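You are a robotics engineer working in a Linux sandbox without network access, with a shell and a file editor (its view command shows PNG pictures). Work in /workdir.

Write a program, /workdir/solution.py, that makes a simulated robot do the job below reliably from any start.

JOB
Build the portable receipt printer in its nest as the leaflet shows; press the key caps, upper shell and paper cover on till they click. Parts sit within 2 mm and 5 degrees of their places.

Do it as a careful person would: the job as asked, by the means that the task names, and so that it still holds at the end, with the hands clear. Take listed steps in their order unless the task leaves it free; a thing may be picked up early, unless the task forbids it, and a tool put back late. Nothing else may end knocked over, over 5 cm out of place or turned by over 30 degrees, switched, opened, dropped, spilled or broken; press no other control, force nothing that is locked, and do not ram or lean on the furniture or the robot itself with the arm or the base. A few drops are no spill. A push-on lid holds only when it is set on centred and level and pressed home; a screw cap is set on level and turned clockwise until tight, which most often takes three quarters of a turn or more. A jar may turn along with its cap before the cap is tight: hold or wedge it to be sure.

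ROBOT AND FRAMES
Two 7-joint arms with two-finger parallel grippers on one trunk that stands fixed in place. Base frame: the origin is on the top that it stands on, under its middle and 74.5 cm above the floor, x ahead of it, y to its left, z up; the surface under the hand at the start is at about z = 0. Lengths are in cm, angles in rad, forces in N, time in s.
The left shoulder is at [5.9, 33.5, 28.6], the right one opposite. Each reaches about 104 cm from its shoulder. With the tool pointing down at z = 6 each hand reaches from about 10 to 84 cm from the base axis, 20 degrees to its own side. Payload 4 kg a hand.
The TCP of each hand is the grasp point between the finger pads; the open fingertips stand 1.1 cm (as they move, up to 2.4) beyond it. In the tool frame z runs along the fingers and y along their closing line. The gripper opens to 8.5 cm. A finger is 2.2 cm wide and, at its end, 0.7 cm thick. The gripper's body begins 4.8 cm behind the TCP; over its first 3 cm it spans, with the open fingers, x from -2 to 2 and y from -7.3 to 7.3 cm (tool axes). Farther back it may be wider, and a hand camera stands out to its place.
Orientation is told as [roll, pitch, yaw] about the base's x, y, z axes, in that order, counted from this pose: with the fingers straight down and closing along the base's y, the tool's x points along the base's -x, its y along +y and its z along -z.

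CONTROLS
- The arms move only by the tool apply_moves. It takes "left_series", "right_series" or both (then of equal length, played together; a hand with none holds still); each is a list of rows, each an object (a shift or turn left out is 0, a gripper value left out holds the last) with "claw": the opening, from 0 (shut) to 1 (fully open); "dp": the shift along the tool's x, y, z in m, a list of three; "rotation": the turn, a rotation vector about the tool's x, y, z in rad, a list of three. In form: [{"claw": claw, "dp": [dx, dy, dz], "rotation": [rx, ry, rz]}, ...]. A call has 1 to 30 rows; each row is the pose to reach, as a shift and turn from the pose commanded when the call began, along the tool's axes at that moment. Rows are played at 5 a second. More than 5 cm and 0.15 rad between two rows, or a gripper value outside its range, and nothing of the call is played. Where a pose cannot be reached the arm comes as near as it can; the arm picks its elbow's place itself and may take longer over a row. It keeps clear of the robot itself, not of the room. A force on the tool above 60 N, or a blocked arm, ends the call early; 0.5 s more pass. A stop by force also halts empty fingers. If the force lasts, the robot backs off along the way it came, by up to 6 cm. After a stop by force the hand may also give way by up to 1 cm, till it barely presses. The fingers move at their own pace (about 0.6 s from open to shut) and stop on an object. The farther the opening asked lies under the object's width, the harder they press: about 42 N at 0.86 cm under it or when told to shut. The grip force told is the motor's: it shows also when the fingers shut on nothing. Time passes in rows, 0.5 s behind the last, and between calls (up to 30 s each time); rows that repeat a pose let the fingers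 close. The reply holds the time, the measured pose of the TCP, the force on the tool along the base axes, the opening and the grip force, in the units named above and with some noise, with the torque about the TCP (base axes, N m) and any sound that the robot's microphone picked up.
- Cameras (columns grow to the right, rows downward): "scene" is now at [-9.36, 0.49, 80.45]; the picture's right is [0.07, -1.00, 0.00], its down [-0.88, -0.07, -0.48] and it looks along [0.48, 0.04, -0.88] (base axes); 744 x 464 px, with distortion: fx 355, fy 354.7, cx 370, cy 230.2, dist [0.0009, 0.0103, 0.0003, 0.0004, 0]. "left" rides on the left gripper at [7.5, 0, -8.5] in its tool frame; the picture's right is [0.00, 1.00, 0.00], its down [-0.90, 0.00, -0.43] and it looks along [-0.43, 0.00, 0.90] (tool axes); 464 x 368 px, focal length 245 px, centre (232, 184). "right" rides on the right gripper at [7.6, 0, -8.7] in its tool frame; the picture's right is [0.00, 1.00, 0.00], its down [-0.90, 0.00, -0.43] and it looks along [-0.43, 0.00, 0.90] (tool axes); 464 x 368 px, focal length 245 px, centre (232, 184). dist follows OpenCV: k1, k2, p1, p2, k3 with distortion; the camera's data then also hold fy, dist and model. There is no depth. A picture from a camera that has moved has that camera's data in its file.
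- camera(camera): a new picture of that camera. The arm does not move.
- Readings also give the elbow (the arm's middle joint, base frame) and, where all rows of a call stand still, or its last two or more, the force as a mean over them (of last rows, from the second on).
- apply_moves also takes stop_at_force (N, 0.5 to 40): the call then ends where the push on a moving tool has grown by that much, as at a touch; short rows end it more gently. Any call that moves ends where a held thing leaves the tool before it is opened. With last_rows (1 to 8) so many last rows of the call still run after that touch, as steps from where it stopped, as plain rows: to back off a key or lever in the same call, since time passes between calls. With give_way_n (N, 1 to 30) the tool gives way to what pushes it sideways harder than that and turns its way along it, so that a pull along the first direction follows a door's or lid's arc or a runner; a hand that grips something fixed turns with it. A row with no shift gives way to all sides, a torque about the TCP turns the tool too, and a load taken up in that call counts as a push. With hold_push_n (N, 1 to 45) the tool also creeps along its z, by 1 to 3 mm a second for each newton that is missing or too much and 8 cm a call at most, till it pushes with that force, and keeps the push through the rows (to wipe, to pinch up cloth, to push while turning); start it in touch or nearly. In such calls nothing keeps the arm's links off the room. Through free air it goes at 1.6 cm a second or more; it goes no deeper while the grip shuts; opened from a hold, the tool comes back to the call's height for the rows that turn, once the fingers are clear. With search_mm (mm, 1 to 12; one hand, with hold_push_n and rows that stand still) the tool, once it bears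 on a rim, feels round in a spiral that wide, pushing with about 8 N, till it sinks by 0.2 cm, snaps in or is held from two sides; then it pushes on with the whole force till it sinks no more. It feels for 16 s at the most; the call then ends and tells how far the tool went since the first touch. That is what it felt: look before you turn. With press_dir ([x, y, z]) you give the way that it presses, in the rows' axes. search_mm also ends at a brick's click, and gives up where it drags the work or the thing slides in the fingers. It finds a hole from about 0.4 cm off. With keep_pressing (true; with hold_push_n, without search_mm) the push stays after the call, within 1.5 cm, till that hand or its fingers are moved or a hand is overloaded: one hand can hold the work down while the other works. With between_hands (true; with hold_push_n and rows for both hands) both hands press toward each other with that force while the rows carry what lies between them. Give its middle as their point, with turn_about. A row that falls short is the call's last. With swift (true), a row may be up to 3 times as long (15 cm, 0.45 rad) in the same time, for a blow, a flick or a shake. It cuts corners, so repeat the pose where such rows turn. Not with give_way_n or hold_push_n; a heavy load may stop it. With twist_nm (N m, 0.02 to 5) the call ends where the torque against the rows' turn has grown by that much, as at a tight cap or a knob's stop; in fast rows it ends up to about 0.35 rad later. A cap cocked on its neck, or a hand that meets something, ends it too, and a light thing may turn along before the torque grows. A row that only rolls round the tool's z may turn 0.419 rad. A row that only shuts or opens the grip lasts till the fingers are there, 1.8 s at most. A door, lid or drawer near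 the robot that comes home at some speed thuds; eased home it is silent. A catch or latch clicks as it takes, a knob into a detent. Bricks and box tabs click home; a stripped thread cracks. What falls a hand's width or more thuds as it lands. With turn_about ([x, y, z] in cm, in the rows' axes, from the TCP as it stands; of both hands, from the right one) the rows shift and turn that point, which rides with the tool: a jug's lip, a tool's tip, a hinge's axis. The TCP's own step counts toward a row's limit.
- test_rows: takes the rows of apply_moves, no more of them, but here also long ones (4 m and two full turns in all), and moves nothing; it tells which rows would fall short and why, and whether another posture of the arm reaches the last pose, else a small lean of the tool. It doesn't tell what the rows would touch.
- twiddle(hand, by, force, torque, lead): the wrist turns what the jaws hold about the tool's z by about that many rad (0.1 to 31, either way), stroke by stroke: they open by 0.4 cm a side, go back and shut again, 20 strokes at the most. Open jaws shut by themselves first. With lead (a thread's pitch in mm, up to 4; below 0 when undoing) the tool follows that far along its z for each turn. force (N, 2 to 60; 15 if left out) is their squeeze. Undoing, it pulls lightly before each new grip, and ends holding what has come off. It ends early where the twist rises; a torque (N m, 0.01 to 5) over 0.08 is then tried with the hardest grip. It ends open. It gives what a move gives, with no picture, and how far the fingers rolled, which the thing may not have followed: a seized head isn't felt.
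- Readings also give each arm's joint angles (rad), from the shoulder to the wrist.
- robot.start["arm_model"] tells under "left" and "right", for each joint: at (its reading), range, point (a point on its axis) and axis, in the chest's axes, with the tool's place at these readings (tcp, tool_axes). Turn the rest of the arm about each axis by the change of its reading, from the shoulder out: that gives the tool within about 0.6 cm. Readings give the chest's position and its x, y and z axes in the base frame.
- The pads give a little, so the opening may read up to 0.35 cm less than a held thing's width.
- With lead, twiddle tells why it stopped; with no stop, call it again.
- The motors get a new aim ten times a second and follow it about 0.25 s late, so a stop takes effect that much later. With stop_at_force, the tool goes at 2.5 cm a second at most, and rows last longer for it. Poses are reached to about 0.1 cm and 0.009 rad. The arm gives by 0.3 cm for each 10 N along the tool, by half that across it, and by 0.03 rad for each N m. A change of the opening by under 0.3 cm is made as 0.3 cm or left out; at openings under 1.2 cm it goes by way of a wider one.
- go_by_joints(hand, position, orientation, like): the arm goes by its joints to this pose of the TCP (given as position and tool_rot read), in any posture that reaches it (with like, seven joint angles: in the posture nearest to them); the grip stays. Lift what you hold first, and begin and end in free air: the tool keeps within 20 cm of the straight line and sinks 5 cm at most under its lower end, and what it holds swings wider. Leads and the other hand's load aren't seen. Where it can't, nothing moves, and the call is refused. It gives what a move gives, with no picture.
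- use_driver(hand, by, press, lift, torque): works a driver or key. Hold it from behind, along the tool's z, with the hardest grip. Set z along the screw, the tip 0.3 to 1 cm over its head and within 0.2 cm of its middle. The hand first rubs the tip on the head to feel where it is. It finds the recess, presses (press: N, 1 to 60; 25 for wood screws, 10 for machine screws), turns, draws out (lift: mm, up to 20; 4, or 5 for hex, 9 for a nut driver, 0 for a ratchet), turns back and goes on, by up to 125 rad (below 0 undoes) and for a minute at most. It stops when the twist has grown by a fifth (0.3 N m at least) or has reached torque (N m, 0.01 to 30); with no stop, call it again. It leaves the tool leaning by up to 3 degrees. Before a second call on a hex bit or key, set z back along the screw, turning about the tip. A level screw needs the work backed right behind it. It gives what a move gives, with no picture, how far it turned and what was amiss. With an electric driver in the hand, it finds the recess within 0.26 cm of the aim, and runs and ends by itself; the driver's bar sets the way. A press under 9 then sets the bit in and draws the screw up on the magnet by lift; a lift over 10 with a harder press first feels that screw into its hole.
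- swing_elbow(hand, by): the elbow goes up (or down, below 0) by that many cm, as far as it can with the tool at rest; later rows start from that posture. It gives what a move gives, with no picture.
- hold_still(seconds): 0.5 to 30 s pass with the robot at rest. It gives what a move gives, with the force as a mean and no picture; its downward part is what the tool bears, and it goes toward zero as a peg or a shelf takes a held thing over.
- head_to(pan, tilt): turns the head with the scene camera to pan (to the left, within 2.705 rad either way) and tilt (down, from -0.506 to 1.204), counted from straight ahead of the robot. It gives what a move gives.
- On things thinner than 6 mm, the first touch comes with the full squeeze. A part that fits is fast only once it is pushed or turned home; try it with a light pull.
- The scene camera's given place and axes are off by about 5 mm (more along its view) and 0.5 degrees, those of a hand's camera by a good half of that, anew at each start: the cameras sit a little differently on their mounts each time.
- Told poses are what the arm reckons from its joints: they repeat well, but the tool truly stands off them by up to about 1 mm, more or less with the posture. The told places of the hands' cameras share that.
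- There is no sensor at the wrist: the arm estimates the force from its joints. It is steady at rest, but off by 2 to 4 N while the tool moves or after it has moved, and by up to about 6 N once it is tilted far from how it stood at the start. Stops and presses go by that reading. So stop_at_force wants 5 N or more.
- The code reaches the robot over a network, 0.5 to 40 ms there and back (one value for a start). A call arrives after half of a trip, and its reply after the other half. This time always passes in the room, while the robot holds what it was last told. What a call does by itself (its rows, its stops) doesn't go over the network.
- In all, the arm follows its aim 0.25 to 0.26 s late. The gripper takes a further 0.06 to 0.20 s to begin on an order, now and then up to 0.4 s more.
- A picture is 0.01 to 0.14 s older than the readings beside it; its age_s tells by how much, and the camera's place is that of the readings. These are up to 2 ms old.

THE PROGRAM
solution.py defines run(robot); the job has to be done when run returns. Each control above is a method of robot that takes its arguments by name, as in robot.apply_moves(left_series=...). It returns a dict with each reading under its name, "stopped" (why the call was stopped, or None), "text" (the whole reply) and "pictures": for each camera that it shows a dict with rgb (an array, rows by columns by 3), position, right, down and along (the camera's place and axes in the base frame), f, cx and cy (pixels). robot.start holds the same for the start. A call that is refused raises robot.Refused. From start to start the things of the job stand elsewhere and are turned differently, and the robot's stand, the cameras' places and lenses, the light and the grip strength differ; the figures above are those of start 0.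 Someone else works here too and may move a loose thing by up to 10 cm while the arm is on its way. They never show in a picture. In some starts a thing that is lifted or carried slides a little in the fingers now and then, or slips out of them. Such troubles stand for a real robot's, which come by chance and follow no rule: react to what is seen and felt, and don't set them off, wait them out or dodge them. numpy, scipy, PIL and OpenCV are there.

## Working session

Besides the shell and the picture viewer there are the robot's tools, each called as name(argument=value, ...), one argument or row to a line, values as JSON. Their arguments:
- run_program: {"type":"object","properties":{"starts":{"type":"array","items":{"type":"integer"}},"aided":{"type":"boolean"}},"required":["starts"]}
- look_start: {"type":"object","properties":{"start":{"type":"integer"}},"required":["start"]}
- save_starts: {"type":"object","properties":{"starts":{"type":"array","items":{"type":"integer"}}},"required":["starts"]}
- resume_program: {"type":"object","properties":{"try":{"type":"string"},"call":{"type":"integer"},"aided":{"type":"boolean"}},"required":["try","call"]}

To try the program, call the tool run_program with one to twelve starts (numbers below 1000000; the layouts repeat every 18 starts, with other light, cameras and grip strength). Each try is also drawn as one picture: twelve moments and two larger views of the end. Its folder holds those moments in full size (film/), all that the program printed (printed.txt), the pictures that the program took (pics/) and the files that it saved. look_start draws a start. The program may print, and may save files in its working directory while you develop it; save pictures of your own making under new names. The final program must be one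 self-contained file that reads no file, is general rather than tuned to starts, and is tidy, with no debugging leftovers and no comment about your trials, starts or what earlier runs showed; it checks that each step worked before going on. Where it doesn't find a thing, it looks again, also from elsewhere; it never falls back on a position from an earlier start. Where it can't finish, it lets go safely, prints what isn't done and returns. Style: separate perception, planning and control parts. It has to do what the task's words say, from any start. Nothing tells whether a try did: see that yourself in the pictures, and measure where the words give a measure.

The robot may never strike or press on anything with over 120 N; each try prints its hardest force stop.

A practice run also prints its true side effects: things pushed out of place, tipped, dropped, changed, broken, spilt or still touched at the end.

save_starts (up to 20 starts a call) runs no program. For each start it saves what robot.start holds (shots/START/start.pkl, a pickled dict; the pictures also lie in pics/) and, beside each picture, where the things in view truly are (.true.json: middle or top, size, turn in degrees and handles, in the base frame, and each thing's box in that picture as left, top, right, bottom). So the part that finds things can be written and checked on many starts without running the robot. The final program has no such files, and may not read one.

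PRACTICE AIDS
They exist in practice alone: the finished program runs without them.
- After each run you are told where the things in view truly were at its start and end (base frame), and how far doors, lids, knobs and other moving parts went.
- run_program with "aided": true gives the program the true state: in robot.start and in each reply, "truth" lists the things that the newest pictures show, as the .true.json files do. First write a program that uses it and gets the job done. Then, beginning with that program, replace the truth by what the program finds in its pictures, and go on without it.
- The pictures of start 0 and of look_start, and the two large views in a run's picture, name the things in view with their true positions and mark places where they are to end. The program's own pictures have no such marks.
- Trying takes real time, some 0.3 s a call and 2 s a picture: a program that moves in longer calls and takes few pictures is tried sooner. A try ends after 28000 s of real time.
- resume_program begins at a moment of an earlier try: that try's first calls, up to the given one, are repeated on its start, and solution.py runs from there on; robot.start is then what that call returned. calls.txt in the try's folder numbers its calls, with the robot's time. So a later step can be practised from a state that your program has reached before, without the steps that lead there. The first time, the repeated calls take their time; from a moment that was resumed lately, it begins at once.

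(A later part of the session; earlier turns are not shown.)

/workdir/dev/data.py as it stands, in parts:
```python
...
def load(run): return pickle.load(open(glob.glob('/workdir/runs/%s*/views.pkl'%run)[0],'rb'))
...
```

```bash
cd /workdir; cat src/f_job.py; cat dev/tail.py dev/mk.sh dev/cfg.py dev/test_far.py dev/test_far.sh dev/test_near.py dev/test_near.sh dev/data.py
```

```text
# ======================================================================== the job

class Job:
    def __init__(self, robot):
        self.robot = robot
        self.readings = dict(robot.start)
        self.arms = {side: Arm(robot, side, self.readings) for side in SIDES}
        self.things = {}
        self.seated = []
        self.planner = Planner(robot.start, self.things)
        self.busy_side = None

    # ---- getting about

    def hand_of(self, arm, opening=None):
        return hand_spheres(max(arm.opening, opening or 0), arm.load and (SHAPES[arm.load[0]], arm.load[1]))

    def spheres_of(self, arm):
        return self.planner.limbs[arm.side].spheres(arm.tool, self.hand_of(arm), arm.reading("elbow"))

    def polar_of(self, arm):
        """The arm's polar pose, with the winding counted as its last joint has it."""
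        polar = self.planner.limbs[arm.side].polar(arm.tool)
        by_joint = PI - arm.reading("joint angles")[6] * (1 if arm.side == "left" else -1)
        polar[3] = by_joint + wrapped(polar[3] - by_joint)
        return polar

    def overhang(self, arm):
        """How far the fingers, or the part in them, reach below the TCP."""
        if not arm.load:
            return fingertip(0)
        shape = SHAPES[arm.load[0]]
        return max(fingertip(0), placed(arm.load[1], shape.middle + CORNERS * shape.half)[:, 2].max())

    def above(self, arm, tool):
        return raised(tool, max(CRUISE + self.overhang(arm) - tool[2, 3], 3.0))

    def travel(self, arm, goal, opening=None, then=()):
        """Takes a clear way to the goal, if the arm can also reach the poses that follow."""
        limb = self.planner.limbs[arm.side]
        other = self.spheres_of(self.arms[other_side(arm.side)])
        ways = self.planner.ways(arm.side, self.polar_of(arm), limb.polar(goal), self.hand_of(arm, opening),
                                 CRUISE + self.overhang(arm), other)
        for way in islice(ways, 0, 9, 2):
            if arm.can_play([(tool, opening) for tool in (*way, *then)]):
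                if not arm.play([(tool, opening) for tool in (*way, way[-1])]):
                    raise Trouble(f"the {arm.side} arm was stopped on its way")
                return True
        return False

    def make_room(self, side, tools):
        """Parks the other arm, unless it is clear already of this one's work at and between the poses."""
        idle, limb = self.arms[other_side(side)], self.planner.limbs[side]
        polar = [self.polar_of(self.arms[side])] + [limb.polar(tool) for tool in tools]
        sweep = np.concatenate([np.linspace(a, b, 6) for a, b in zip(polar, polar[1:])])
        busy = limb.spheres(limb.tools(sweep), hand_spheres(FULL_OPENING)).reshape(-1, 4)
        if mutual_gaps(self.spheres_of(idle), busy) < 9:
            self.park(idle, busy)

    def park(self, arm, busy):
        limb = self.planner.limbs[arm.side]
        for polar in self.planner.parking(arm.side, self.polar_of(arm), busy)[:4]:
            if self.travel(arm, limb.tools(polar)[0]):
                return

    # ---- looking

    def around(self, name):
        """The other things near this one, as (shape, pose) pairs."""
        here = self.things[name][:2, 3]
        return [(SHAPES[n], pose) for n, pose in self.things.items()
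                if n != name and np.linalg.norm(pose[:2, 3] - here) < SHAPES[n].radius + SHAPES[name].radius + 4]

    def calibrate(self, arm):
        """Finds how the hand's camera sits, from three views of the nest."""
        limb, nest, views = self.planner.limbs[arm.side], self.things["nest"], []
        polar = limb.polar(pose_at(*nest[:2, 3], 12) @ FINGERS_DOWN)
        windings = (1.4, PI, 2 * PI - 1.4)[::1 if self.polar_of(arm)[3] < PI else -1]
        for winding, height in zip(windings, (9.5, 17, 9.5)):
            tool = limb.tools(np.r_[polar[:2], height, winding, 0, 0])[0]
            self.make_room(arm.side, [tool])
            if self.travel(arm, tool, FULL_OPENING):
                views.append(arm.look())
        twist, found = calibrate(views, SHAPES["nest"], nest, self.around("nest"))
        arm.mount, arm.calibrated = twisted(arm.mount, twist), True
        print(arm.side, twist, found.quality, found.pose[:3, 3])
        self.move_assembly("nest", found.pose)

    def move_assembly(self, name, pose):
        change = pose @ inverse(self.things[name])
        for member in ("nest", *self.seated):
            self.things[member] = change @ self.things[member]

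    def find_loose(self, view, name):
        found, score = locate(view, SHAPES[name], self.things[name], 2.5, PI, self.around(name))
        self.things[name] = found.pose
        return found.quality > 0.4

    def is_bare(self, point, radius):
        return True

    # ---- handling one part

    def plans(self, name):
        self.planner.due = name
        plans = self.planner.direct(name, self.things[name]) or self.planner.staged(name, self.is_bare)

        def cost(plan):
            arm = self.arms[plan.side]
            swing = abs(self.planner.limbs[plan.side].polar(plan.pick)[3] - self.polar_of(arm)[3])
            return plan.cost + 0.2 * swing + 1.0 * (plan.side != self.busy_side)
        return sorted(plans, key=cost)

    def approach(self, name):
        """Brings a hand over the part and makes sure how it lies. Gives the plan for it."""
        seen_from = None
        for _ in range(6):
            for plan in self.plans(name)[:6]:
                arm = self.arms[plan.side]
                hover = self.above(arm, plan.pick)
                twist = twist_between(arm.tool, hover)
                if seen_from is arm and np.linalg.norm(twist[:3]) < 2.0 and np.linalg.norm(twist[3:]) < 0.25:
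                    return plan
                if not arm.calibrated:
                    self.calibrate(arm)
                self.make_room(plan.side, [hover, self.above(arm, plan.goal @ plan.hold)])
                if self.travel(arm, hover, FULL_OPENING, then=[plan.pick]):
                    break
            else:
                raise Trouble(f"no hand can get at the {name}")
            self.busy_side = arm.side
            seen_from = arm if self.find_loose(arm.look(), name) else None
        raise Trouble(f"the {name} is not where it was seen")

    def take(self, name, plan):
        arm = self.arms[plan.side]
        hover = self.above(arm, plan.pick)
        if not arm.go((raised(plan.pick, 4), 0.5, plan.opening), (plan.pick, 0.5), stop_at_force=8):
            arm.go((raised(arm.tool, hover[2, 3] - arm.tool[2, 3]), 2))
            raise Trouble(f"the fingers met something beside the {name}")
        arm.set_opening(plan.grip.width - 0.9)
        if not -0.45 < arm.opening - plan.grip.width < 0.25:
            arm.set_opening(plan.opening)
            arm.go((hover, 2))
            raise Trouble(f"the fingers did not close on the {name} as they should")
        off = twist_between(plan.pick, arm.tool) * [1, 0, 1, 0, 1, 0]
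        arm.load = (name, inverse(twisted(plan.hold, off)))
        del self.things[name]
        arm.go((raised(arm.tool, 1.5), 0.6), (self.above(arm, arm.tool), 2.5))

    def let_go(self, arm, width):
        name, pose = arm.load
        self.things[name] = arm.tool @ pose
        arm.load = None
        hover = self.above(arm, arm.tool)
        arm.go((arm.tool, 1, max(width + 0.5, 1.3)), (raised(arm.tool, 1.2), 0.7), (hover, 2.5), (hover, 1, FULL_OPENING))

    def set_down(self, name, plan):
        arm = self.arms[plan.side]
        put = plan.goal @ plan.hold
        if not self.travel(arm, self.above(arm, put), then=[put]):
            raise Trouble(f"there is no way to set the {name} down")
        arm.go((raised(put, 0.8), 0.5), (raised(put, -0.3), 0.2), stop_at_force=6)
        self.let_go(arm, plan.grip.width + 0.5)

    def line_up(self, name, plan, view, turn):
        """Measures the host and the part in the hand; gives the tool's pose that seats the part."""
        arm, shape = self.arms[plan.side], SHAPES[name]
        host = shape.seat.host
        held = fit(view, shape, arm.tool @ arm.load[1], list(self.around(host)) + [(SHAPES[host], self.things[host])],
                   np.array([0.2, 0.08, 0.03, 0.004, 0.02, 0.01]), arm.tool @ pose_at(z=fingertip(plan.grip.width)))
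        base = fit(view, SHAPES[host], self.things[host], self.around(host) + [(shape, held.pose)])
        if base.quality > 0.4:
            self.move_assembly(host, base.pose)
        return self.planner.seat_of(name) @ turn @ inverse(arm.load[1])

    def insert(self, name, plan):
        arm, shape, seat = self.arms[plan.side], SHAPES[name], SHAPES[name].seat
        turn = inverse(self.planner.seat_of(name)) @ plan.goal
        put = plan.goal @ plan.hold
        ahead = placed(arm.load[1], shape.middle + CORNERS * shape.half)[:, 0].max()
        if not self.travel(arm, self.above(arm, put) @ pose_at(x=-min(1.3 * max(ahead - 1.3, 0), 6)), then=[put]):
            raise Trouble(f"there is no way to bring the {name} to its place")
        put = self.line_up(name, plan, arm.look(), turn)
        arm.go((self.above(arm, put), 3), (raised(put, seat.lead - seat.slide + 0.8), 1.5), (raised(put, seat.lead - seat.slide + 0.4), 0.25))
        arm.go((raised(put, seat.lead - seat.slide + 0.3), 0.2), (raised(put, 0 if seat.slide else -0.45), 0.2), stop_at_force=6)
        print(name, 'off', twist_between(put, arm.tool))
        short = arm.tool[2, 3] - put[2, 3]
        if short > 0.2 + 0.2 * bool(seat.press):
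            arm.play([(arm.tool, None)] * 2, hold_push_n=10, search_mm=3)
            print(name, 'searched', twist_between(put, arm.tool))
        if seat.press:
            for force in (12, 22, 34):
                arm.play([(arm.tool, None)] * 6, hold_push_n=force)
                print(name, force, 'pressed', twist_between(put, arm.tool), arm.clicked())
                if arm.clicked():
                    break
        self.let_go(arm, plan.grip.width)
        self.things[name] = raised(self.planner.seat_of(name) @ turn, -seat.slide)
        self.seated.append(name)
        found = fit(arm.look(), SHAPES[name], self.things[name], self.around(name), np.array([0.2, 0.2, 0.05, 0.004, 0.004, 0.03]))

    def mount(self, name):
        for _ in range(3):
            plan = self.approach(name)
            self.take(name, plan)
            if plan.final:
                return self.insert(name, plan)
            self.set_down(name, plan)

    def survey(self):
        pass

    def run(self):
        self.survey()
        for name in STEPS:
            self.mount(name)


def run(robot):
    Job(robot).run()


# ------------------------------------------------------------------------ dev harness
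import pickle, os, time, traceback
np.set_printoptions(precision=2, suppress=True, linewidth=200)
exec(open('/workdir/dev/names.py').read())
CFG = {}
exec(open('/workdir/dev/cfg.py').read(), CFG)
LOG = open('log.txt', 'w')
def log(*a):
    print(*a, file=LOG, flush=True)
class Spy:
    def __init__(s, r):
        s.r = r; s.start = r.start; s.Refused = r.Refused; s.n = 0; s.truth = {}; s.pics = 0; s.last = dict(r.start); s.note(r.start)
    def note(s, rep):
        for t in rep.get('truth') or []:
            s.truth[NAMES.get(t['name'], t['name'])] = t
    def __getattr__(s, k):
        def call(**kw):
            s.n += 1
            rep = getattr(s.r, k)(**kw); s.note(rep); s.last.update({a: b for a, b in rep.items() if a != 'pictures'})
            if k == 'apply_moves':
                side = 'left' if 'left_series' in kw else 'right'; rows = kw[side + '_series']
                extra = [l for l in rep['text'].splitlines() if not l.startswith(('left_', 'right_', 'clock', 'chest', 'head', 'stopped in')) and 'joints allow a turn' not in l]
                log('  [%d] %.1f %s n%d %s' % (s.n, rep['clock'], side[0], len(rows), {a: b for a, b in kw.items() if 'series' not in a} or ''), rep[side + '_position'], 'yaw %.2f' % rep[side + '_tool_rot'][2], 'F', rep[side + '_wrist_force'], 'o', rep[side + '_opening'], 'j3 %.1f j7 %.1f' % (rep[side + '_joint angles'][2], rep[side + '_joint angles'][6]), (rep['stopped'] or '').split('; the commanded')[0].replace('the force on the tool changed by as much as was asked', 'FORCE'), ' | '.join(extra)[:400])
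            elif k == 'test_rows':
                if 'every row' not in rep['text']: log('  [%d] test' % s.n, rep['text'][:300])
            elif k == 'camera':
                s.pic = rep['pictures'][kw['camera']]; s.seen = rep.get('truth'); log('  [%d] picture %s #%d' % (s.n, kw['camera'], s.pics)); s.pics += 1
            else: log('  [%d]' % s.n, k, kw)
            return rep
        return call
VIEWS = []
_fit = fit
def shape_name(shape): return [n for n in SHAPES if SHAPES[n] is shape][0]
def fit(view, shape, guess, *a, **k):
    f = _fit(view, shape, guess, *a, **k); n = shape_name(shape); d = twist_between(guess, f.pose)
    t = JOB.robot.truth.get(n); e = ''
    if t: e = 'vs truth %s %.1f' % (placed(f.pose, shape.middle) - t['centre'], np.degrees(wrapped(heading(f.pose) - np.radians(t['yaw']))))
    log('      fit %s q%.2f n%d' % (n, f.quality, f.count), d[:3], np.degrees(d[3:]).round(1), e)
    if hasattr(view, 'rec'): view.rec['fits'].append((n, guess, f.pose, f.quality, [(shape_name(s), p) for s, p in (a[0] if a else ())], a[1:]))
    return f
_look = Arm.look
def look(arm, *a, **k):
    v = _look(arm, *a, **k)
    v.rec = dict(pic=JOB.robot.pic, side=arm.side, tool=arm.tool, opening=arm.opening, mount=arm.mount, load=arm.load, things=dict(JOB.things), seated=list(JOB.seated), truth=JOB.robot.seen, fits=[], call=JOB.robot.n, step=getattr(JOB, 'step', None))
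    VIEWS.append(v.rec); return v
Arm.look = look
def traced(name):
    f = getattr(Job, name)
    def g(self, *a, **k):
        log('%s %s' % (name, ' '.join(x if isinstance(x, str) else x.side if isinstance(x, Arm) else '%s cost %.1f grip %s open %.1f final %s' % (x.side, x.cost, np.round(x.grip[:5], 2), x.opening, x.final) if isinstance(x, Plan) else '' for x in a)))
        try: return f(self, *a, **k)
        except Trouble as t: log('   TROUBLE in', name, t); raise
    setattr(Job, name, g)
for _n in ('calibrate', 'park', 'approach', 'take', 'insert', 'set_down', 'let_go'): traced(_n)
_mount = Job.mount
def mount(self, name):
    if name in self.seated: return
    self.step = name
    pickle.dump(dict(things=self.things, seated=self.seated, mounts={s: (a.mount, a.calibrated) for s, a in self.arms.items()}, busy=self.busy_side, model=self.robot.start['arm_model']), open('state_%d.pkl' % (self.robot.n + CFG.get('CALL', 0)), 'wb'))
    log('==== %s at call %d' % (name, self.robot.n + CFG.get('CALL', 0)))
    if name == CFG.get('STOP'): raise SystemExit
    return _mount(self, name)
Job.mount = mount
if CFG.get('RESUME'):
    def survey(self):
        st = pickle.load(open(CFG['RESUME'], 'rb')); self.things.update(st['things']); self.seated += st['seated']; self.busy_side = st['busy']
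        for s, a in self.arms.items(): a.mount, a.calibrated = st['mounts'][s]
    Job.survey = survey
elif CFG.get('TRUTH'):
    def survey(self):
        for n, t in self.robot.truth.items(): self.things[n] = true_pose(t)
        self.things['board rest'] = self.things['board'].copy(); self.things['board rest'][2, 3] = 0
        V = View(self.robot.start['pictures']['scene']); L = self.things['leaflet']; g = pose_at(*L[:2, 3], yaw=heading(L)) @ pose_at(0, -20.4, 0)
        V.balance(g[:3, 3], 30); self.things['nest'] = _fit(V, SHAPES['nest'], match(V, SHAPES['nest'], g, 8, 0.2)[0]).pose
    Job.survey = survey
if CFG.get('TRUTH'):
    def find_loose(self, view, name):
        if name in self.robot.truth: self.things[name] = true_pose(self.robot.truth[name])
        self.things[name] = fit(view, SHAPES[name], self.things[name], self.around(name)).pose
        return True
    Job.find_loose = find_loose
if CFG.get('COLLECT'):
    def collect(self):
        self.survey(); rng = np.random.default_rng(int(abs(self.things['jack'][0, 3]) * 10))
        SC = []
        names = list(STEPS) + ['cradle', 'nest']
        def best(n):
            c = placed(self.things[n], SHAPES[n].middle)
            return min(SIDES, key=lambda s: abs(np.linalg.norm(c[:2] - self.planner.limbs[s].shoulder[:2]) - 38))
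        for side in SIDES:
            arm, limb = self.arms[side], self.planner.limbs[side]
            self.calibrate(arm)
            for n in [n for n in names if n in self.things and (best(n) == side or n == 'nest')]:
                self.step = n
                ws = [1.0, 2.1, 3.1, 4.2, 5.3][::1 if self.polar_of(arm)[3] < PI else -1]
                for k, w in enumerate(ws):
                    if n in self.robot.truth and n != 'leaflet': self.things[n] = true_pose(self.robot.truth[n])
                    c = placed(self.things[n], SHAPES[n].middle)
                    polar = limb.polar(pose_at(*c[:2], 12) @ FINGERS_DOWN)
                    tool = limb.tools(np.r_[polar[:2], (9, 9, 15, 9, 9)[k], w, 0, 0])[0] @ pose_at(-(0, 5, 0, 0, 4)[k] + rng.normal(0, 0.5), rng.normal(0, 1.2))
                    if not np.isfinite(self.planner.strain(side, tool, 8.5)): continue
                    try:
                        self.make_room(side, [tool])
                        if self.travel(arm, tool, FULL_OPENING): arm.look()
                    except Trouble as t: log('trouble', t)
    Job.run = collect
_play = Arm.play
def play(arm, poses, *a, **k):
    r = _play(arm, poses, *a, **k)
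    if r: log('        err', arm.tool[:3, 3] - poses[-1][0][:3, 3], np.degrees(twist_between(poses[-1][0], arm.tool)[3:]))
    return r
Arm.play = play
def run(robot):
    global JOB
    spy = Spy(robot)
    if CFG.get('RESUME') and 'arm_model' not in spy.start: spy.start = dict(spy.start, arm_model=pickle.load(open(CFG['RESUME'], 'rb'))['model'])
    if CFG.get('RESUME'): spy.start = dict(spy.start, pictures=pickle.load(open('/workdir/shots/1/start.pkl', 'rb'))['pictures'])
    JOB = Job(spy)
    try: JOB.run()
    except SystemExit: pass
    except Exception: traceback.print_exc(); log(traceback.format_exc())
    finally:
        pickle.dump(VIEWS, open('views.pkl', 'wb')); log('END seated', JOB.seated, 'clock', spy.last['clock'], 'pics', spy.pics)
#!/bin/bash
cd /workdir
if [ "$1" = final ]; then cat src/[a-f]_*.py > solution.py; else cat src/[a-f]_*.py dev/tail.py > solution.py; fi
python3 -m py_compile solution.py && wc -l solution.py
TRUTH=True
COLLECT=True
exec(open('/workdir/dev/lib.py').read())
def scene(k):
    s=pickle.load(open('shots/%d/start.pkl'%k,'rb')); T=json.load(open('shots/%d/pics/000_scene.true.json'%k)); T=T['things'] if isinstance(T,dict) else T
    th={NAMES[t['name']]:true_pose(t) for t in T}
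    V=View(s['pictures']['scene'])
    for side in SIDES:
        limb=Limb(s,side); r,p,y=s[side+'_tool_rot']; tool=pose_at(*s[side+'_position'],y,p,r)@FINGERS_DOWN
        V.hide_spheres(np.concatenate([limb.spheres(tool,hand_spheres(8.5),np.array(s[side+'_elbow'])),limb.column]))
    V.hide_spheres(TRUNK[:-3]); V.balance(np.array([25.,0,0]),45)
    return V,th
if __name__=='__main__' and len(sys.argv)>1:
  out=[]
  for k in map(int,sys.argv[1:]):
    V,th=scene(k); things={}; t0=time.time()
    for n in SEARCH_ORDER:
        f=sightings(V,n,things); sh=SHAPES[n]
        if f and (n in STEPS+('nest','leaflet') or f[0][0]>0.25):
            things[n]=f[0][1]
            if n in TALL: V.hidden|=V.outlines([(sh,things[n])])
        out.append((k,n,th.get(n),f))
    print(k,'%.0fs'%(time.time()-t0),end='; ',flush=True)
  pickle.dump(out,open('/tmp/far%d.pkl'%(int(sys.argv[1])%2),'wb'))
cd /workdir; export OMP_NUM_THREADS=1 OPENBLAS_NUM_THREADS=1
python3 dev/test_far.py ${A:-0 2 4 6 8 10 12 14 16 36 38 40 42 44 46 48 50 52 61} & python3 dev/test_far.py ${B:-1 3 5 7 9 11 13 15 17 37 39 41 43 45 47 49 51 53 59}; wait; echo
python3 - <<'F'
exec(open('/workdir/dev/lib.py').read())
o=pickle.load(open('/tmp/far0.pkl','rb'))+pickle.load(open('/tmp/far1.pkl','rb'))
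for n in SEARCH_ORDER:
    sh=SHAPES[n]; good=[]; bad=[]; second=[]; A=[]; D=[]
    for k,m,t,f in o:
        if m!=n: continue
        if t is None:
            if n=='nest': good.append(f[0][0]); second+=[x[0] for x in f[1:2]]; D.append(0); A.append(0)
            elif f and f[0][0]>0.2 and 'bin' not in n: bad.append('%d:absent(%.2f)'%(k,f[0][0]))
            continue
        d=[np.linalg.norm((placed(p,sh.middle)-placed(t,sh.middle))[:2]) for _,p in f]; hit=[j for j,x in enumerate(d) if x<2.5]
        if hit and hit[0]==0:
            good.append(f[0][0]); second+=[x[0] for x in f[1:2]]; D.append(d[0]); a=abs(np.degrees(wrapped((heading(f[0][1])-heading(t))*sh.fold)/max(1,sh.fold))); A.append(a)
        else: bad.append('%d:%s(%s)'%(k,hit[0] if hit else '-',' '.join('%.2f'%x[0] for x in f[:1+(hit[0] if hit else 0)])))
    print('%-14s ok %d sc %.2f/%.2f 2nd max %.2f d %.1f/%.1f ang>15: %d'%(n,len(good),min(good),np.median(good),max(second,default=0),np.median(D),max(D),sum(a>15 for a in A)),*bad)
print([(k,np.round(f[0][1][:2,3],1).tolist(),round(np.degrees(heading(f[0][1])))) for k,m,t,f in sorted(o,key=first) if m=='nest' and k<18])
F
exec(open('/workdir/dev/truthviews.py').read())
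import collections
part=int(sys.argv[1]); only=sys.argv[2:]
rng=np.random.default_rng(part); out=[]
for k,(run,i,r,V,th) in enumerate(all_views()):
    if k%2!=part: continue
    for n,p in th.items():
        if n not in STEPS or (only and n not in only): continue
        sh=SHAPES[n]; c=placed(p,sh.middle); vis=V.shows(V.project(placed(p,sh.middle+rng.uniform(-1,1,(200,3))*sh.half))).mean()
        if V.depth(c)>27 or vis<0.85 or np.linalg.norm(c[:2]-r['tool'][:2,3])>12: continue
        t0=time.time(); mid=c+np.r_[rng.uniform(-6,6,2),0]
        others=[(SHAPES[m],q) for m,q in th.items() if m not in (n,'board rest') and np.linalg.norm(q[:2,3]-p[:2,3])<14]
        finds=search(V,sh,mid,11,others); f=best_fit(V,sh,finds,others)
        e=f.pose[:3,3]-p[:3,3]; a=np.degrees(wrapped((heading(f.pose)-heading(p))*sh.fold)/max(sh.fold,1))
        out.append((n,run,i,e,a,f.quality,finds[0][0] if finds else 0,time.time()-t0))
pickle.dump(out,open('/tmp/near%d.pkl'%part,'wb'))
cd /workdir; export OMP_NUM_THREADS=1 OPENBLAS_NUM_THREADS=1
python3 dev/test_near.py 0 "$@" & python3 dev/test_near.py 1 "$@"; wait
python3 - <<'F'
import pickle,numpy as np
o=pickle.load(open('/tmp/near0.pkl','rb'))+pickle.load(open('/tmp/near1.pkl','rb'))
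for n in sorted({x[0] for x in o}):
    r=[x for x in o if x[0]==n]; e=np.array([np.linalg.norm(x[3]) for x in r]); a=np.abs([x[4] for x in r]); q=np.array([x[5] for x in r]); sc=np.array([x[6] for x in r]); ok=(e<0.15)&(a<4)
    print('%-14s n%d bad %d  err med %.3f max %.3f ang med %.2f max %.1f q min %.2f med %.2f sc min %.2f med %.2f t %.1f'%(n,len(r),(~ok).sum(),np.median(e[ok]),e[ok].max(),np.median(a[ok]),a[ok].max(),q[ok].min(),np.median(q[ok]),sc[ok].min(),np.median(sc[ok]),np.mean([x[7] for x in r])))
    for x,k in list(zip(r,ok)):
        if not k: print('      ',x[1][-2:],x[2],x[3].round(2),'%.1f q%.2f s%.2f'%x[4:7])
F
exec(open('/workdir/dev/lib.py').read())
def load(run): return pickle.load(open(glob.glob('/workdir/runs/%s*/views.pkl'%run)[0],'rb'))
def view_of(r):
    if r['mount'] is None or np.shape(r['mount'])==(6,):
        V=View(r['pic']); V.camera=twisted(V.camera,r['mount'] if r['mount'] is not None else np.zeros(6))
    else: V=View(r['pic'],r['tool']@r['mount'])
    V.hide_fingers(r['tool'],r['opening']); V.balance(r['tool'][:3,3],20); return V
```

View /workdir/start0/pics/000_scene.png

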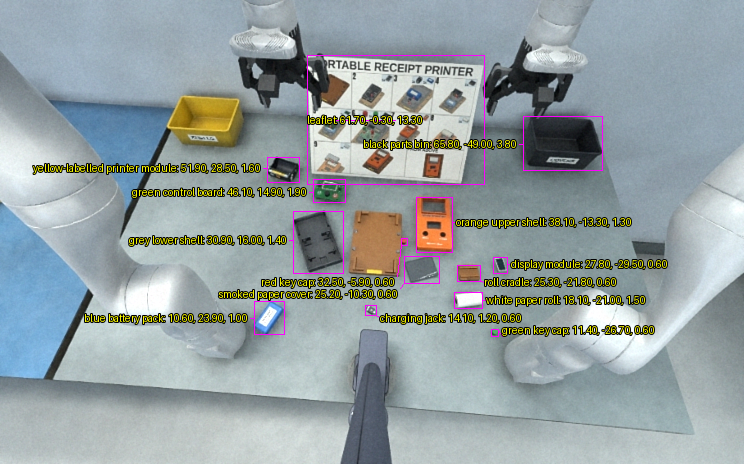

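```bash
cd /workdir; cat dev/lib.py; python3 - <<'F'
import pickle,numpy as np
np.set_printoptions(precision=2,suppress=True,linewidth=200)
s=pickle.load(open('shots/0/start.pkl','rb'))
for side in ('left','right'):
    m=s['arm_model'][side]
    for k in m: print(side,k,np.array(m[k]).tolist())
for k in range(18):
    s=pickle.load(open('shots/%d/start.pkl'%k,'rb'))
    print(k,s['left_position'],s['left_tool_rot'][2],s['left_joint angles'],'|',s['right_position'],s['right_tool_rot'][2],s['right_joint angles'],s['head pan, tilt'])
F
head -c 5000 runs/013_start21/log.txt
```

```text
import pickle,json,glob,time,sys
for _f in sorted(glob.glob('/workdir/src/[a-e]_*.py')): exec(compile(open(_f).read(),_f,'exec'))
np.set_printoptions(precision=3,suppress=True,linewidth=150)
NAMES={'grey lower shell':'lower shell','blue battery pack':'battery','charging jack':'jack','yellow-labelled printer module':'printer module','green control board':'board','display module':'display','white paper roll':'roll','green key cap':'green cap','red key cap':'red cap','orange upper shell':'upper shell','smoked paper cover':'cover','leaflet':'leaflet','roll cradle':'cradle','black parts bin':'black bin','yellow parts bin':'yellow bin','board rest':'board rest','nest':'nest'}
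def true_pose(t):
    n=NAMES[t['name']]; c=t['centre']; y=np.radians(t['yaw']); sh=SHAPES[n]
    if n=='leaflet': return pose_at(c[0],c[1],0,y)@pose_at(0,-9.5,0,roll=sh.lean)
    return sh.lying(c[0],c[1],y,(1.4 if c[2]>1.5 else 0) if n=='board' else max(0,round(c[2]-1.5,1)) if n=='roll' else 0)
def tool_pose(p,R):
    T=np.eye(4); T[:3,:3]=R; T[:3,3]=p; return T
def draw(view,shape,pose,others=(),half=None,size=400,gamma=0.7):
    c=placed(pose,shape.middle); u,w=view.project(c); half=half or np.linalg.norm(shape.half)*1.25; k=size/(2*half*view.focal[0]/view.depth(c))
    M=np.array([[k,0,size/2-k*u],[0,k,size/2-k*w]])
    im=(255*(view.rgb.clip(0,255)/255.)**gamma).astype(np.uint8); im[...,2]=np.where(view.hidden>0,np.minimum(255,im[...,2].astype(int)+50),im[...,2])
    im=cv2.warpAffine(im,M,(size,size),flags=cv2.INTER_CUBIC)
    e=Edges(view,shape,pose,others,2)
    if e.count:
        o,f=e.peaks()
        for p,oo,ff in zip(view.project(e.points)@M[:,:2].T+M[:,2],o,f):
            cv2.circle(im,tuple(np.round(p*8).astype(int).tolist()),10,(0,255,0) if ff and abs(oo)<0.8 else (255,0,255),-1,cv2.LINE_AA,3)
    return im
def grid_save(ims,cols,out='/tmp/m0.png'):
    ims=list(ims)+[ims[0]*0]*(-len(ims)%cols)
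    cv2.imwrite(out,np.concatenate([np.concatenate(ims[i:i+cols],1) for i in range(0,len(ims),cols)])[...,::-1])
def label(im,t): cv2.putText(im,t,(3,14),0,0.45,(255,255,0),1); return im
left at [-0.10751, 0.24609, -0.63809, 1.5022, 0.14923, 1.44531, 2.60368]
left range [[-3.05433, 3.05433], [-2.19911, 2.19911], [-3.05433, 3.05433], [0.03491, 2.53073], [-3.05433, 3.05433], [-2.04204, 2.04204], [-3.05433, 3.05433]]
left point [[6.0, 33.0, -12.83], [5.94, 33.53, 0.0], [10.97, 34.72, 20.41], [15.75, 34.72, 40.91], [33.22, 23.63, 38.32], [42.25, 18.26, 36.95], [42.21, 18.31, 20.21]]
left axis [[0.0, 0.0, -1.0], [-0.1074, 0.9942, 0.0], [0.2421, 0.0261, 0.9699], [0.4882, 0.8606, -0.1451], [0.8531, -0.5056, -0.1287], [0.5101, 0.8601, 0.0024], [-0.0018, 0.0039, -1.0]]
left slides [False, False, False, False, False, False, False]
left tcp [42.18, 18.37, 6.0]
left tool_axes [[-1.0, -0.0025, 0.0018], [-0.0025, 1.0, 0.0039], [-0.0018, 0.0039, -1.0]]
right at [-0.56618, 0.61854, -1.3186, 1.48231, 0.59812, 1.49802, 2.39424]
right range [[-3.05433, 3.05433], [-2.19911, 2.19911], [-3.05433, 3.05433], [0.03491, 2.53073], [-3.05433, 3.05433], [-2.04204, 2.04204], [-3.05433, 3.05433]]
right point [[6.0, -33.0, -12.83], [5.71, -33.45, 0.0], [15.67, -40.54, 17.14], [25.62, -46.67, 34.64], [40.53, -32.14, 33.49], [48.27, -24.94, 32.73], [48.26, -24.93, 15.98]]
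right axis [[0.0, 0.0, 1.0], [0.5364, 0.844, 0.0], [-0.4894, 0.311, -0.8147], [-0.532, 0.6338, 0.5615], [-0.7315, -0.678, 0.0722], [-0.6798, 0.7334, -0.0002], [-0.0005, -0.0002, 1.0]]
right slides [False, False, False, False, False, False, False]
right tcp [48.27, -24.92, 1.78]
right tool_axes [[-1.0, -0.0001, -0.0005], [-0.0001, 1.0, 0.0002], [0.0005, 0.0002, -1.0]]
0 [42.18, 18.39, 34.59] 0.004 [-0.108, 0.246, -0.639, 1.503, 0.148, 1.445, 2.604] | [48.29, -24.91, 30.35] 0.0 [-0.565, 0.618, -1.318, 1.482, 0.599, 1.497, 2.395] [0.075, 1.073]
1 [52.98, 30.87, 28.1] 0.002 [-0.593, 0.674, -1.185, 1.401, 0.621, 1.47, 2.571] | [43.63, -14.58, 26.08] 0.001 [-0.017, 0.379, -0.656, 1.63, 0.244, 1.213, 2.452] [0.417, 0.93]
2 [44.57, 11.24, 31.45] 0.0 [0.023, 0.419, -0.747, 1.421, 0.283, 1.412, 2.372] | [48.46, -24.58, 28.35] 0.0 [-0.524, 0.579, -1.192, 1.524, 0.541, 1.407, 2.442] [0.026, 1.119]
3 [43.22, 15.68, 27.15] 0.002 [-0.049, 0.351, -0.661, 1.63, 0.225, 1.239, 2.485] | [44.56, -31.17, 27.16] -0.003 [-0.845, 0.728, -1.578, 1.693, 0.73, 1.484, 2.325] [0.288, 1.063]
4 [42.99, 16.29, 29.54] 0.0 [-0.059, 0.318, -0.651, 1.588, 0.197, 1.304, 2.522] | [46.94, -27.37, 29.99] 0.0 [-0.682, 0.641, -1.426, 1.546, 0.635, 1.501, 2.384] [0.01, 1.152]
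5 [42.35, 46.16, 34.41] 0.0 [0.22, 0.202, 0.717, 1.555, -0.133, 1.436, -2.637] | [37.38, 4.27, 29.31] -0.002 [0.913, 0.438, 0.07, 1.337, -0.031, 1.367, 2.299] [0.412, 1.148]
6 [44.72, 10.64, 27.56] 0.0 [0.187, 0.405, -0.49, 1.504, 0.195, 1.281, 2.44] | [49.55, -22.38, 31.45] -0.002 [-0.41, 0.55, -1.108, 1.4, 0.492, 1.485, 2.463] [-0.031, 1.093]
7 [52.39, 34.62, 26.82] 0.002 [-0.705, 0.71, -1.253, 1.45, 0.674, 1.461, 2.595] | [45.29, -8.1, 30.04] -0.002 [0.319, 0.414, -0.372, 1.388, 0.15, 1.368, 2.447] [-0.089, 1.201]
8 [50.3, 20.64, 25.54] 0.0 [-0.288, 0.56, -0.911, 1.499, 0.45, 1.304, 2.471] | [44.21, -12.56, 28.37] 0.0 [0.042, 0.394, -0.648, 1.529, 0.243, 1.3, 2.424] [0.157, 1.117]
9 [49.11, 37.82, 27.11] 0.0 [0.614, 0.48, 1.11, 1.602, -0.44, 1.335, -2.587] | [37.61, -0.48, 34.69] 0.001 [0.801, 0.34, 0.007, 1.314, -0.002, 1.489, 2.347] [0.487, 1.084]
10 [41.34, 20.01, 33.66] 0.0 [-0.492, 0.346, -1.159, 1.56, 0.318, 1.445, 2.456] | [43.3, -15.59, 26.89] 0.0 [-0.058, 0.358, -0.677, 1.634, 0.236, 1.232, 2.475] [0.023, 1.094]
11 [46.5, 28.15, 30.88] 0.002 [-0.641, 0.463, -1.15, 1.543, 0.426, 1.412, 2.602] | [37.35, -4.6, 30.77] 0.002 [0.639, 0.286, -0.127, 1.52, 0.037, 1.337, 2.372] [0.243, 1.201]
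12 [44.79, 30.77, 25.96] 0.002 [-0.452, 0.309, -0.661, 1.723, 0.204, 1.18, 2.875] | [43.82, -13.81, 28.59] 0.0 [-0.009, 0.372, -0.674, 1.557, 0.239, 1.293, 2.445] [0.086, 1.087]
13 [43.42, 15.23, 25.35] 0.0 [-0.037, 0.379, -0.665, 1.658, 0.248, 1.19, 2.456] | [43.15, -15.83, 31.21] 0.0 [-0.115, 0.335, -0.757, 1.534, 0.232, 1.365, 2.48] [-0.148, 1.148]
14 [45.93, 28.95, 28.81] 0.002 [-0.663, 0.457, -1.127, 1.611, 0.421, 1.344, 2.618] | [43.29, -15.58, 26.64] 0.0 [-0.077, 0.368, -0.709, 1.639, 0.251, 1.229, 2.457] [0.021, 1.094]
15 [48.05, 25.39, 24.33] 0.002 [-0.559, 0.639, -1.225, 1.627, 0.618, 1.319, 2.377] | [36.68, -8.31, 34.13] 0.0 [0.464, 0.213, -0.265, 1.515, 0.056, 1.422, 2.409] [0.002, 1.101]
16 [53.44, 9.8, 24.79] 0.0 [0.159, 0.627, -0.543, 1.26, 0.318, 1.337, 2.452] | [48.2, -25.08, 26.43] 0.0 [-0.429, 0.48, -0.927, 1.581, 0.396, 1.281, 2.583] [-0.003, 1.143]
17 [41.38, 20.0, 33.05] 0.0 [-0.105, 0.204, -0.559, 1.588, 0.11, 1.381, 2.676] | [43.37, -15.3, 32.32] 0.0 [-0.101, 0.34, -0.757, 1.492, 0.234, 1.403, 2.473] [0.017, 1.112]
calibrate left
  [2] 2.7 l n9  [27.87, -3.93, 9.47] yaw 0.36 F [1.4, -1.8, -0.3] o 8.51 j3 -0.5 j7 1.4  
        err [-0.01  0.01 -0.03] [ 0.    0.   -0.06]
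  [3] picture left #0
park right 
  [5] 5.7 r n12  [31.75, -43.92, 17.95] yaw -1.40 F [-0.9, 0.5, 0.2] o 8.51 j3 1.6 j7 1.5  
        err [-0.04 -0.02 -0.05] [-0.17  0.11 -0.11]
  [7] 9.0 l n14  [27.89, -4.01, 17.01] yaw 2.10 F [1.1, -3.3, -0.4] o 8.51 j3 -0.0 j7 -0.0  
        err [ 0.01 -0.07  0.01] [ 0.11 -0.17  0.04]
  [8] picture left #1
  [10] 12.4 l n14  [27.84, -3.96, 9.46] yaw -2.44 F [0.2, -4.1, 1.5] o 8.51 j3 0.4 j7 -1.4  
        err [-0.04 -0.02 -0.04] [ 0.    0.   -0.06]
  [11] picture left #2
      fit nest q0.83 n79 [-0.04  0.01  0.21] [ 0.1 -0.5 -0.3] 
      fit nest q0.84 n87 [-0.02  0.31  0.15] [-0.   0.2 -0.3] 
      fit nest q0.76 n76 [-0.24  0.26  0.21] [-0.3  0.4 -0.3] 
  [13] 17.4 l n14  [43.76, 33.9, 9.01] yaw -0.98 F [-1.2, -3.7, -0.2] o 8.51 j3 0.8 j7 -1.5  
        err [ 0.13 -0.1   0.01] [ 0.17 -0.23 -0.03]
  [14] picture left #3
  [16] 20.1 l n10  [40.75, 27.21, 8.99] yaw -2.08 F [-0.6, -4.5, 0.7] o 8.51 j3 0.5 j7 -0.8  
        err [-0.03 -0.01 -0.01] [0.11 0.23 0.14]
  [17] picture left #4
  [19] 22.6 l n10  [41.68, 34.83, 15.01] yaw 3.11 F [0.9, -4.2, -0.4] o 8.51 j3 0.2 j7 0.2  
        err [0.01 0.06 0.01] [ 0.11  0.11 -0.13]
  [20] picture left #5
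  [22] 25.7 l n9  [42.35, 33.53, 8.99] yaw 2.11 F [2.0, -2.0, 0.9] o 8.51 j3 -0.0 j7 1.0  
        err [-0.09  0.08 -0.01] [ 0.11  0.11 -0.02]
  [23] picture left #6
  [25] 28.3 l n10  [43.86, 36.38, 9.02] yaw 1.00 F [2.3, -2.8, -2.4] o 8.51 j3 -0.3 j7 1.9  
        err [ 0.09 -0.02  0.02] [-0.    0.11  0.1 ]
  [26] picture left #7
  [28] 30.3 l n7  [39.22, 10.01, 8.92] yaw 0.39 F [0.0, -4.0, 0.0] o 8.51 j3 -0.5 j7 1.8  
        err [-0.15 -0.03 -0.08] [-0.23  0.29  0.26]
  [29] picture left #8
  [31] 32.8 l n10  [37.24, 15.64, 9.03] yaw 1.49 F [-0.6, -3.4, -0.6] o 8.51 j3 -0.2 j7 1.0  
        err [ 0.01 -0.01  0.03] [ 0.    0.23 -0.14]
  [32] picture left #9
  [34] 35.2 l n9  [39.21, 11.81, 15.02] yaw 2.49 F [0.5, -3.1, -1.5] o 8.51 j3 0.1 j7 0.1  
        err [0.06 0.03 0.02] [0.29 0.4  0.15]
  [35] picture left #10
  [37] 37.8 l n10  [38.53, 10.18, 9.01] yaw -2.68 F [1.3, -3.8, -0.2] o 8.51 j3 0.3 j7 -0.8  
        err [ 0.   -0.05  0.01] [ 0.23 -0.29 -0.44]
  [38] picture left #11
  [40] 40.4 l n10  [36.04, 6.64, 8.97] yaw -1.59 F [0.0, -4.5, 0.9] o 8.51 j3 0.7 j7 -1.7  
        err [-0.07  0.07 -0.03] [ 0.    0.   -0.09]
  [41] picture left #12
  [43] 42.3 l n7  [18.12, -9.49, 8.92] yaw -2.29 F [1.2, -1.3, -0.9] o 8.51 j3 0.5 j7 -1.8  
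        err [-0.09  0.02 -0.08] [-0.23 -0.    0.19]
  [44] picture left #13
  [46] 44.9 l n10  [11.32, -8.88, 9.08] yaw 2.89 F [2.2, -2.6, 1.5] o 8.51 j3 0.2 j7 -1.1  
        err [ 0.09 -0.02  0.08] [0.11 0.   0.08]
  [47] picture left #14
  [49] 47.5 l n10  [18.08, -8.0, 15.01] yaw 1.79 F [0.8, -3.1, 0.5] o 8.51 j3 -0.1 j7 0.0  
        err [-0.03 -0.02  0.01] [-0.11 -0.29 -0.03]
  [50] picture left #15
  [52] 49.8 l n9  [16.6, -8.75, 8.97] yaw 0.79 F [1.2, -3.3, -1.3] o 8.51 j3 -0.4 j7 0.7  
        err [-0.07  0.04 -0.03] [0.   0.   0.08]
  [53] picture left #16
  [55] 52.4 l n10  [21.77, -8.18, 8.95] yaw -0.31 F [0.6, -3.5, -0.5] o 8.51 j3 -0.7 j7 1.7  
        err [ 0.04  0.05 -0.05] [ 0.29 -0.11 -0.09]
  [56] picture left #17
  [58] 54.2 l n6  [1.54, -11.88, 9.06] yaw -0.70 F [0.7, -1.4, 1.4] o 8.51 j3 -0.7 j7 1.6  
        err [-0.04  0.02  0.06] [-0.29  0.17  0.13]
  [59] picture left #18
  [61] 56.8 l n10  [5.46, -12.29, 8.98] yaw 0.40 F [1.2, -1.2, 0.1] o 8.51 j3 -0.4 j7 0.8  
        err [ 0.05 -0.03 -0.02] [ 0.11  0.11 -0.1 ]
  [62] picture left #19
park right 
  [64] 58.0 r n3  [29.07, -48.77, 17.96] yaw -1.60 F [-0.7, 1.8, -1.9] o 8.51 j3 1.6 j7 1.5  
        err [-0.04  0.04 -0.04] [ 0.29 -0.29  0.23]
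  [66] 60.3 l n9  [1.36, -12.96, 15.01] yaw 1.40 F [-0.7, -2.0, -1.4] o 8.51 j3 -0.2 j7 -0.1  
        err [ 0.05 -0.02  0.01] [ 0.    0.17 -0.15]
  [67] picture left #20
park right 
  [69] 61.3 r n2  [29.09, -48.87, 18.05] yaw -1.61 F [-0.4, 0.4, -1.2] o 8.51 j3 1.6 j7 1.5  
        err [-0.02 -0.06  0.05] [-0.17  0.17  0.01]
  [71] 63.8 l n10  [-0.44, -14.1, 8.97] yaw 2.50 F [-0.8, -1.9, 1.0] o 8.51 j3 0.1 j7 -1.0  
        err [-0.05  0.05 -0.03] [ 0.29 -0.23  0.08]
  [72] picture left #21
  [74] 67.2 l n14  [26.42, -3.64, 9.03] yaw -2.04 F [-0.1, -2.4, -0.4] o 8.51 j3 0.5 j7 -1.7  
        err [-0.03  0.06  0.03] [-0.17 -0.23 -0.39]
  [75] picture left #22
  [77] 69.8 l n10  [21.73, -3.83, 9.0] yaw 3.14 F [1.8, -3.0, -0.1] o 8.51 j3 0.3 j7 -0.9  
        err [ 0.01 -0.02  0.  ] [0.   0.   0.31]
  [78] picture left #23
  [80] 72.4 l n10  [26.07, -3.2, 14.99] yaw 2.04 F [0.0, -1.9, -0.6] o 8.51 j3 -0.0 j7 0.0  
        err [-0.03 -0.01 -0.01] [ 0.23  0.11 -0.04]
  [81] picture left #24
  [83] 74.8 l n9  [28.01, -4.35, 8.98] yaw 1.04 F [0.5, -3.1, -1.8] o 8.51 j3 -0.3 j7 0.8  
        err [-0.03 -0.   -0.02] [-0.17 -0.11  0
```

```bash
cd /workdir; grep -n -A70 "==== upper shell" runs/012_start12/log.txt | cut -c1-260 | grep -v "^[0-9]*-        err" | head -60; cat runs/012_start12/printed.txt | tail -30
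```

```text
269:==== upper shell at call 134
270-approach upper shell
271-park right 
272-  [136] 204.6 r n6  [29.09, -48.81, 17.96] yaw -1.60 F [1.5, 0.8, 0.7] o 8.52 j3 -0.1 j7 2.1  right joints allow a turn about the tool's z of: [5.236, -1.047]
274-  [138] 206.1 l n5  [33.61, -14.64, 9.0] yaw 3.14 F [-0.9, 1.8, -0.7] o 8.52 j3 -0.0 j7 -1.1  left joints allow a turn about the tool's z of: [4.887, -2.618]
276-  [139] picture left #29
277-      fit upper shell q0.41 n79 [ 0.09 -0.19  0.01] [-0. -0. -0.] vs truth [-0.19 -0.09 -0.02] -0.0
278-take upper shell left cost 1.5 grip [0.   3.5  1.92 0.   6.44] open 8.2 final True
279-  [140] 209.0 l n11 {'stop_at_force': 8} [33.41, -14.68, 3.74] yaw -3.14 F [-0.3, 0.5, 0.6] o 8.24 j3 -0.0 j7 -1.1  left joints allow a turn about the tool's z of: [4.887, -2.793]
281-  [141] 210.1 l n2  [33.41, -14.68, 3.75] yaw -3.14 F [1.0, 2.3, 1.0] o 6.48 j3 -0.0 j7 -1.1  left joints allow a turn about the tool's z of: [4.887, -2.793]
283-  [142] 211.8 l n6  [33.43, -14.63, 10.3] yaw -3.14 F [1.2, 2.5, 0.3] o 6.48 j3 -0.0 j7 -1.1  left joints allow a turn about the tool's z of: [4.887, -2.618]
285-insert upper shell left cost 1.5 grip [0.   3.5  1.92 0.   6.44] open 8.2 final True
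286-  [144] 213.4 l n5  [31.97, 0.86, 10.44] yaw 3.14 F [-0.2, 2.5, -0.1] o 6.48 j3 -0.0 j7 -0.9  left joints allow a turn about the tool's z of: [5.061, -3.316]
288-  [145] picture left #30
289-      fit upper shell q0.66 n27 [-0.06  0.    0.15] [-2.3  0.   0. ] vs truth [-0.1   0.04  0.15] -0.2
290-      fit lower shell q0.86 n27 [-0.04  0.14  0.  ] [0.  0.  0.2] vs truth [ 0.27 -0.06 -0.14] 0.3
291-  [146] 215.1 l n5  [35.59, 1.02, 8.46] yaw -3.13 F [0.1, 3.1, 0.1] o 6.48 j3 -0.0 j7 -0.9  left joints allow a turn about the tool's z of: [4.887, -3.316]
293-  [147] 218.2 l n14 {'stop_at_force': 6} [35.58, 0.92, 6.77] yaw -3.14 F [-0.5, 1.4, 1.4] o 6.48 j3 -0.0 j7 -0.9 stopped in row 13 (left hand): FORCE left joints allow a turn about the tool's z of: [4.887, -3.316]
294-  [148] 219.9 l n6 {'hold_push_n': 12} [35.61, 0.9, 6.52] yaw -3.14 F [-0.6, 5.0, 12.6] o 6.48 j3 -0.0 j7 -0.8  left joints allow a turn about the tool's z of: [4.887, -3.316]
296-  [149] 221.7 l n6 {'hold_push_n': 22} [35.61, 0.9, 6.51] yaw -3.14 F [-2.3, 6.8, 21.0] o 6.48 j3 -0.0 j7 -0.8  left joints allow a turn about the tool's z of: [4.887, -3.316]
298-  [150] 223.4 l n6 {'hold_push_n': 34} [35.61, 0.89, 6.5] yaw -3.14 F [-4.8, 9.5, 33.7] o 6.48 j3 -0.0 j7 -0.9  left joints allow a turn about the tool's z of: [4.887, -3.316]
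300-let_go left 
301-  [151] 226.2 l n5  [35.53, 0.92, 8.01] yaw -3.14 F [-0.8, 1.0, -0.6] o 8.48 j3 -0.0 j7 -0.9  left joints allow a turn about the tool's z of: [4.887, -3.316]
303-  [152] picture left #31
304-      fit upper shell q0.36 n56 [-0.23 -0.04 -0.  ] [ 0.   0.  -0.8] vs truth [-0.17  0.28 -0.22] -0.5
305-==== roll at call 152
306-approach roll
307-  [154] 230.9 l n20  [48.72, 6.14, 9.01] yaw 0.66 F [-0.4, 1.6, 1.0] o 8.48 j3 -0.7 j7 1.4  left joints allow a turn about the tool's z of: [1.92, -5.76]
309-  [155] picture left #32
310-      fit roll q0.75 n22 [0.02 0.15 0.  ] [-0.  -0.   0.1] vs truth [-0.13 -0.08  0.  ] 0.1
311-take roll left cost 2.3 grip [0.  0.  2.3 0.  5.7] open 7.5 final True
312-  [156] 233.9 l n11 {'stop_at_force': 8} [48.6, 6.15, 4.29] yaw 0.66 F [1.2, 1.8, 0.1] o 7.48 j3 -0.6 j7 1.4  left joints allow a turn about the tool's z of: [1.92, -5.76]
314-  [157] 235.7 l n2  [48.61, 6.16, 4.27] yaw 0.67 F [0.6, 3.3, 1.0] o 5.68 j3 -0.6 j7 1.4  left joints allow a turn about the tool's z of: [1.92, -5.76]
316-  [158] 237.4 l n6  [48.54, 6.17, 10.91] yaw 0.67 F [-0.3, 2.7, -1.2] o 5.68 j3 -0.7 j7 1.4  left joints allow a turn about the tool's z of: [1.92, -5.76]
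318-insert roll left cost 2.3 grip [0.  0.  2.3 0.  5.7] open 7.5 final True
319-  [160] 239.2 l n6  [37.05, 1.04, 10.81] yaw -0.00 F [0.0, 2.7, -0.4] o 5.68 j3 -0.9 j7 1.7  left joints allow a turn about the tool's z of: [1.745, -6.283]
321-  [161] picture left #33
322-      fit roll q0.67 n4 [ 0.01 -0.19  0.01] [-0.1  0.   0. ] vs truth [ 0.07 -0.04  0.05] -0.1
323-      fit upper shell q0.38 n56 [-0.17  0.25  0.  ] [-0.  -0.  -0.4] vs truth [ 0.12  0.22 -0.22] -0.1
324-  [162] 240.6 l n4  [36.78, 0.95, 10.03] yaw 0.01 F [-0.8, 1.1, 1.4] o 5.68 j3 -0.9 j7 1.7  left joints allow a turn about the tool's z of: [1.745, -6.283]
326-  [163] 244.2 l n15 {'stop_at_force': 6} [36.71, 0.94, 7.33] yaw 0.01 F [2.2, 3.2, -0.4] o 5.68 j3 -0.8 j7 1.7  left joints allow a turn about the tool's z of: [1.745, -6.283]
328-let_go left 
329-  [164] 246.1 l n5  [36.73, 0.93, 10.37] yaw 0.01 F [-0.8, 2.6, 0.1] o 8.52 j3 -0.9 j7 1.7  left joints allow a turn about the tool's z of: [1.745, -6.283]
331-  [165] picture left #34
332-      fit roll q0.00 n0 [0. 0. 0.] [-0.  0. -0.] vs truth [-0.01 -0.03  0.11] 0.3
333-==== cover at call 165
334-approach cover
335-calibrate right
336-park left 
337-  [167] 249.0 l n11  [33.39, 38.62, 18.02] yaw 1.20 F [0.1, 0.4, 1.0] o 8.52 j3 -0.9 j7 1.9  left joints allow a turn about the tool's z of: [2.443, -5.236]
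339-  [169] 252.5 r n14  [32.0, 0.98, 9.53] yaw -0.49 F [0.5, -0.5, 0.3] o 8.52 j3 -0.5 j7 1.4  right joints allow a turn about the tool's z of: [5.76, -2.269]
left [ 0.12  0.05 -0.08 -0.   -0.   -0.  ] 0.7911646586345381 [31.82  0.98 -0.  ]
lower shell off [-0.01 -0.01 -0.01  0.    0.    0.  ]
jack off [ 0.04 -0.01  0.05 -0.   -0.    0.  ]
battery off [ 0.01 -0.03  0.07  0.    0.    0.  ]
printer module off [-0.01  0.03  0.06  0.   -0.   -0.  ]
board off [-0.02  0.07  0.12 -0.    0.   -0.  ]
red cap off [ 0.   -0.05  0.27  0.    0.   -0.  ]
red cap 12 pressed [-0.03 -0.03  0.39  0.01  0.   -0.  ] False
red cap 22 pressed [-0.01 -0.04  0.4   0.01  0.   -0.  ] False
red cap 34 pressed [ 0.01 -0.03  0.51  0.01  0.01 -0.  ] False
green cap off [ 0.01  0.02  0.19 -0.    0.    0.  ]
green cap 12 pressed [-0.01  0.02  0.36 -0.   -0.    0.  ] False
green cap 22 pressed [-0.01  0.04  0.39 -0.   -0.    0.  ] False
green cap 34 pressed [-0.02  0.06  0.5  -0.   -0.01  0.  ] False
display off [-0.07  0.01  0.16  0.    0.    0.  ]
upper shell off [ 0.01  0.05 -0.32  0.   -0.01  0.  ]
upper shell 12 pressed [ 0.04  0.07 -0.07  0.   -0.01  0.  ] False
upper shell 22 pressed [ 0.04  0.07 -0.06  0.   -0.01  0.  ] False
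upper shell 34 pressed [ 0.04  0.08 -0.05  0.   -0.01  0.  ] False
roll off [ 0.04 -0.03 -0.   -0.   -0.   -0.  ]
right [ 0.58  0.1  -0.51  0.   -0.02 -0.01] 0.5488721804511278 [31.73  1.32  0.11]
cover off [-0.02  0.   -0.88 -0.   -0.   -0.  ]
cover searched [ 0.33 -1.06 -0.77 -0.01 -0.    0.02]
cover 12 pressed [ 0.36 -1.05 -0.76 -0.01 -0.    0.02] False
cover 22 pressed [ 0.35 -1.01 -0.64 -0.01 -0.01  0.02] False
cover 34 pressed [ 0.34 -0.98 -0.36 -0.01 -0.01  0.02] False
```

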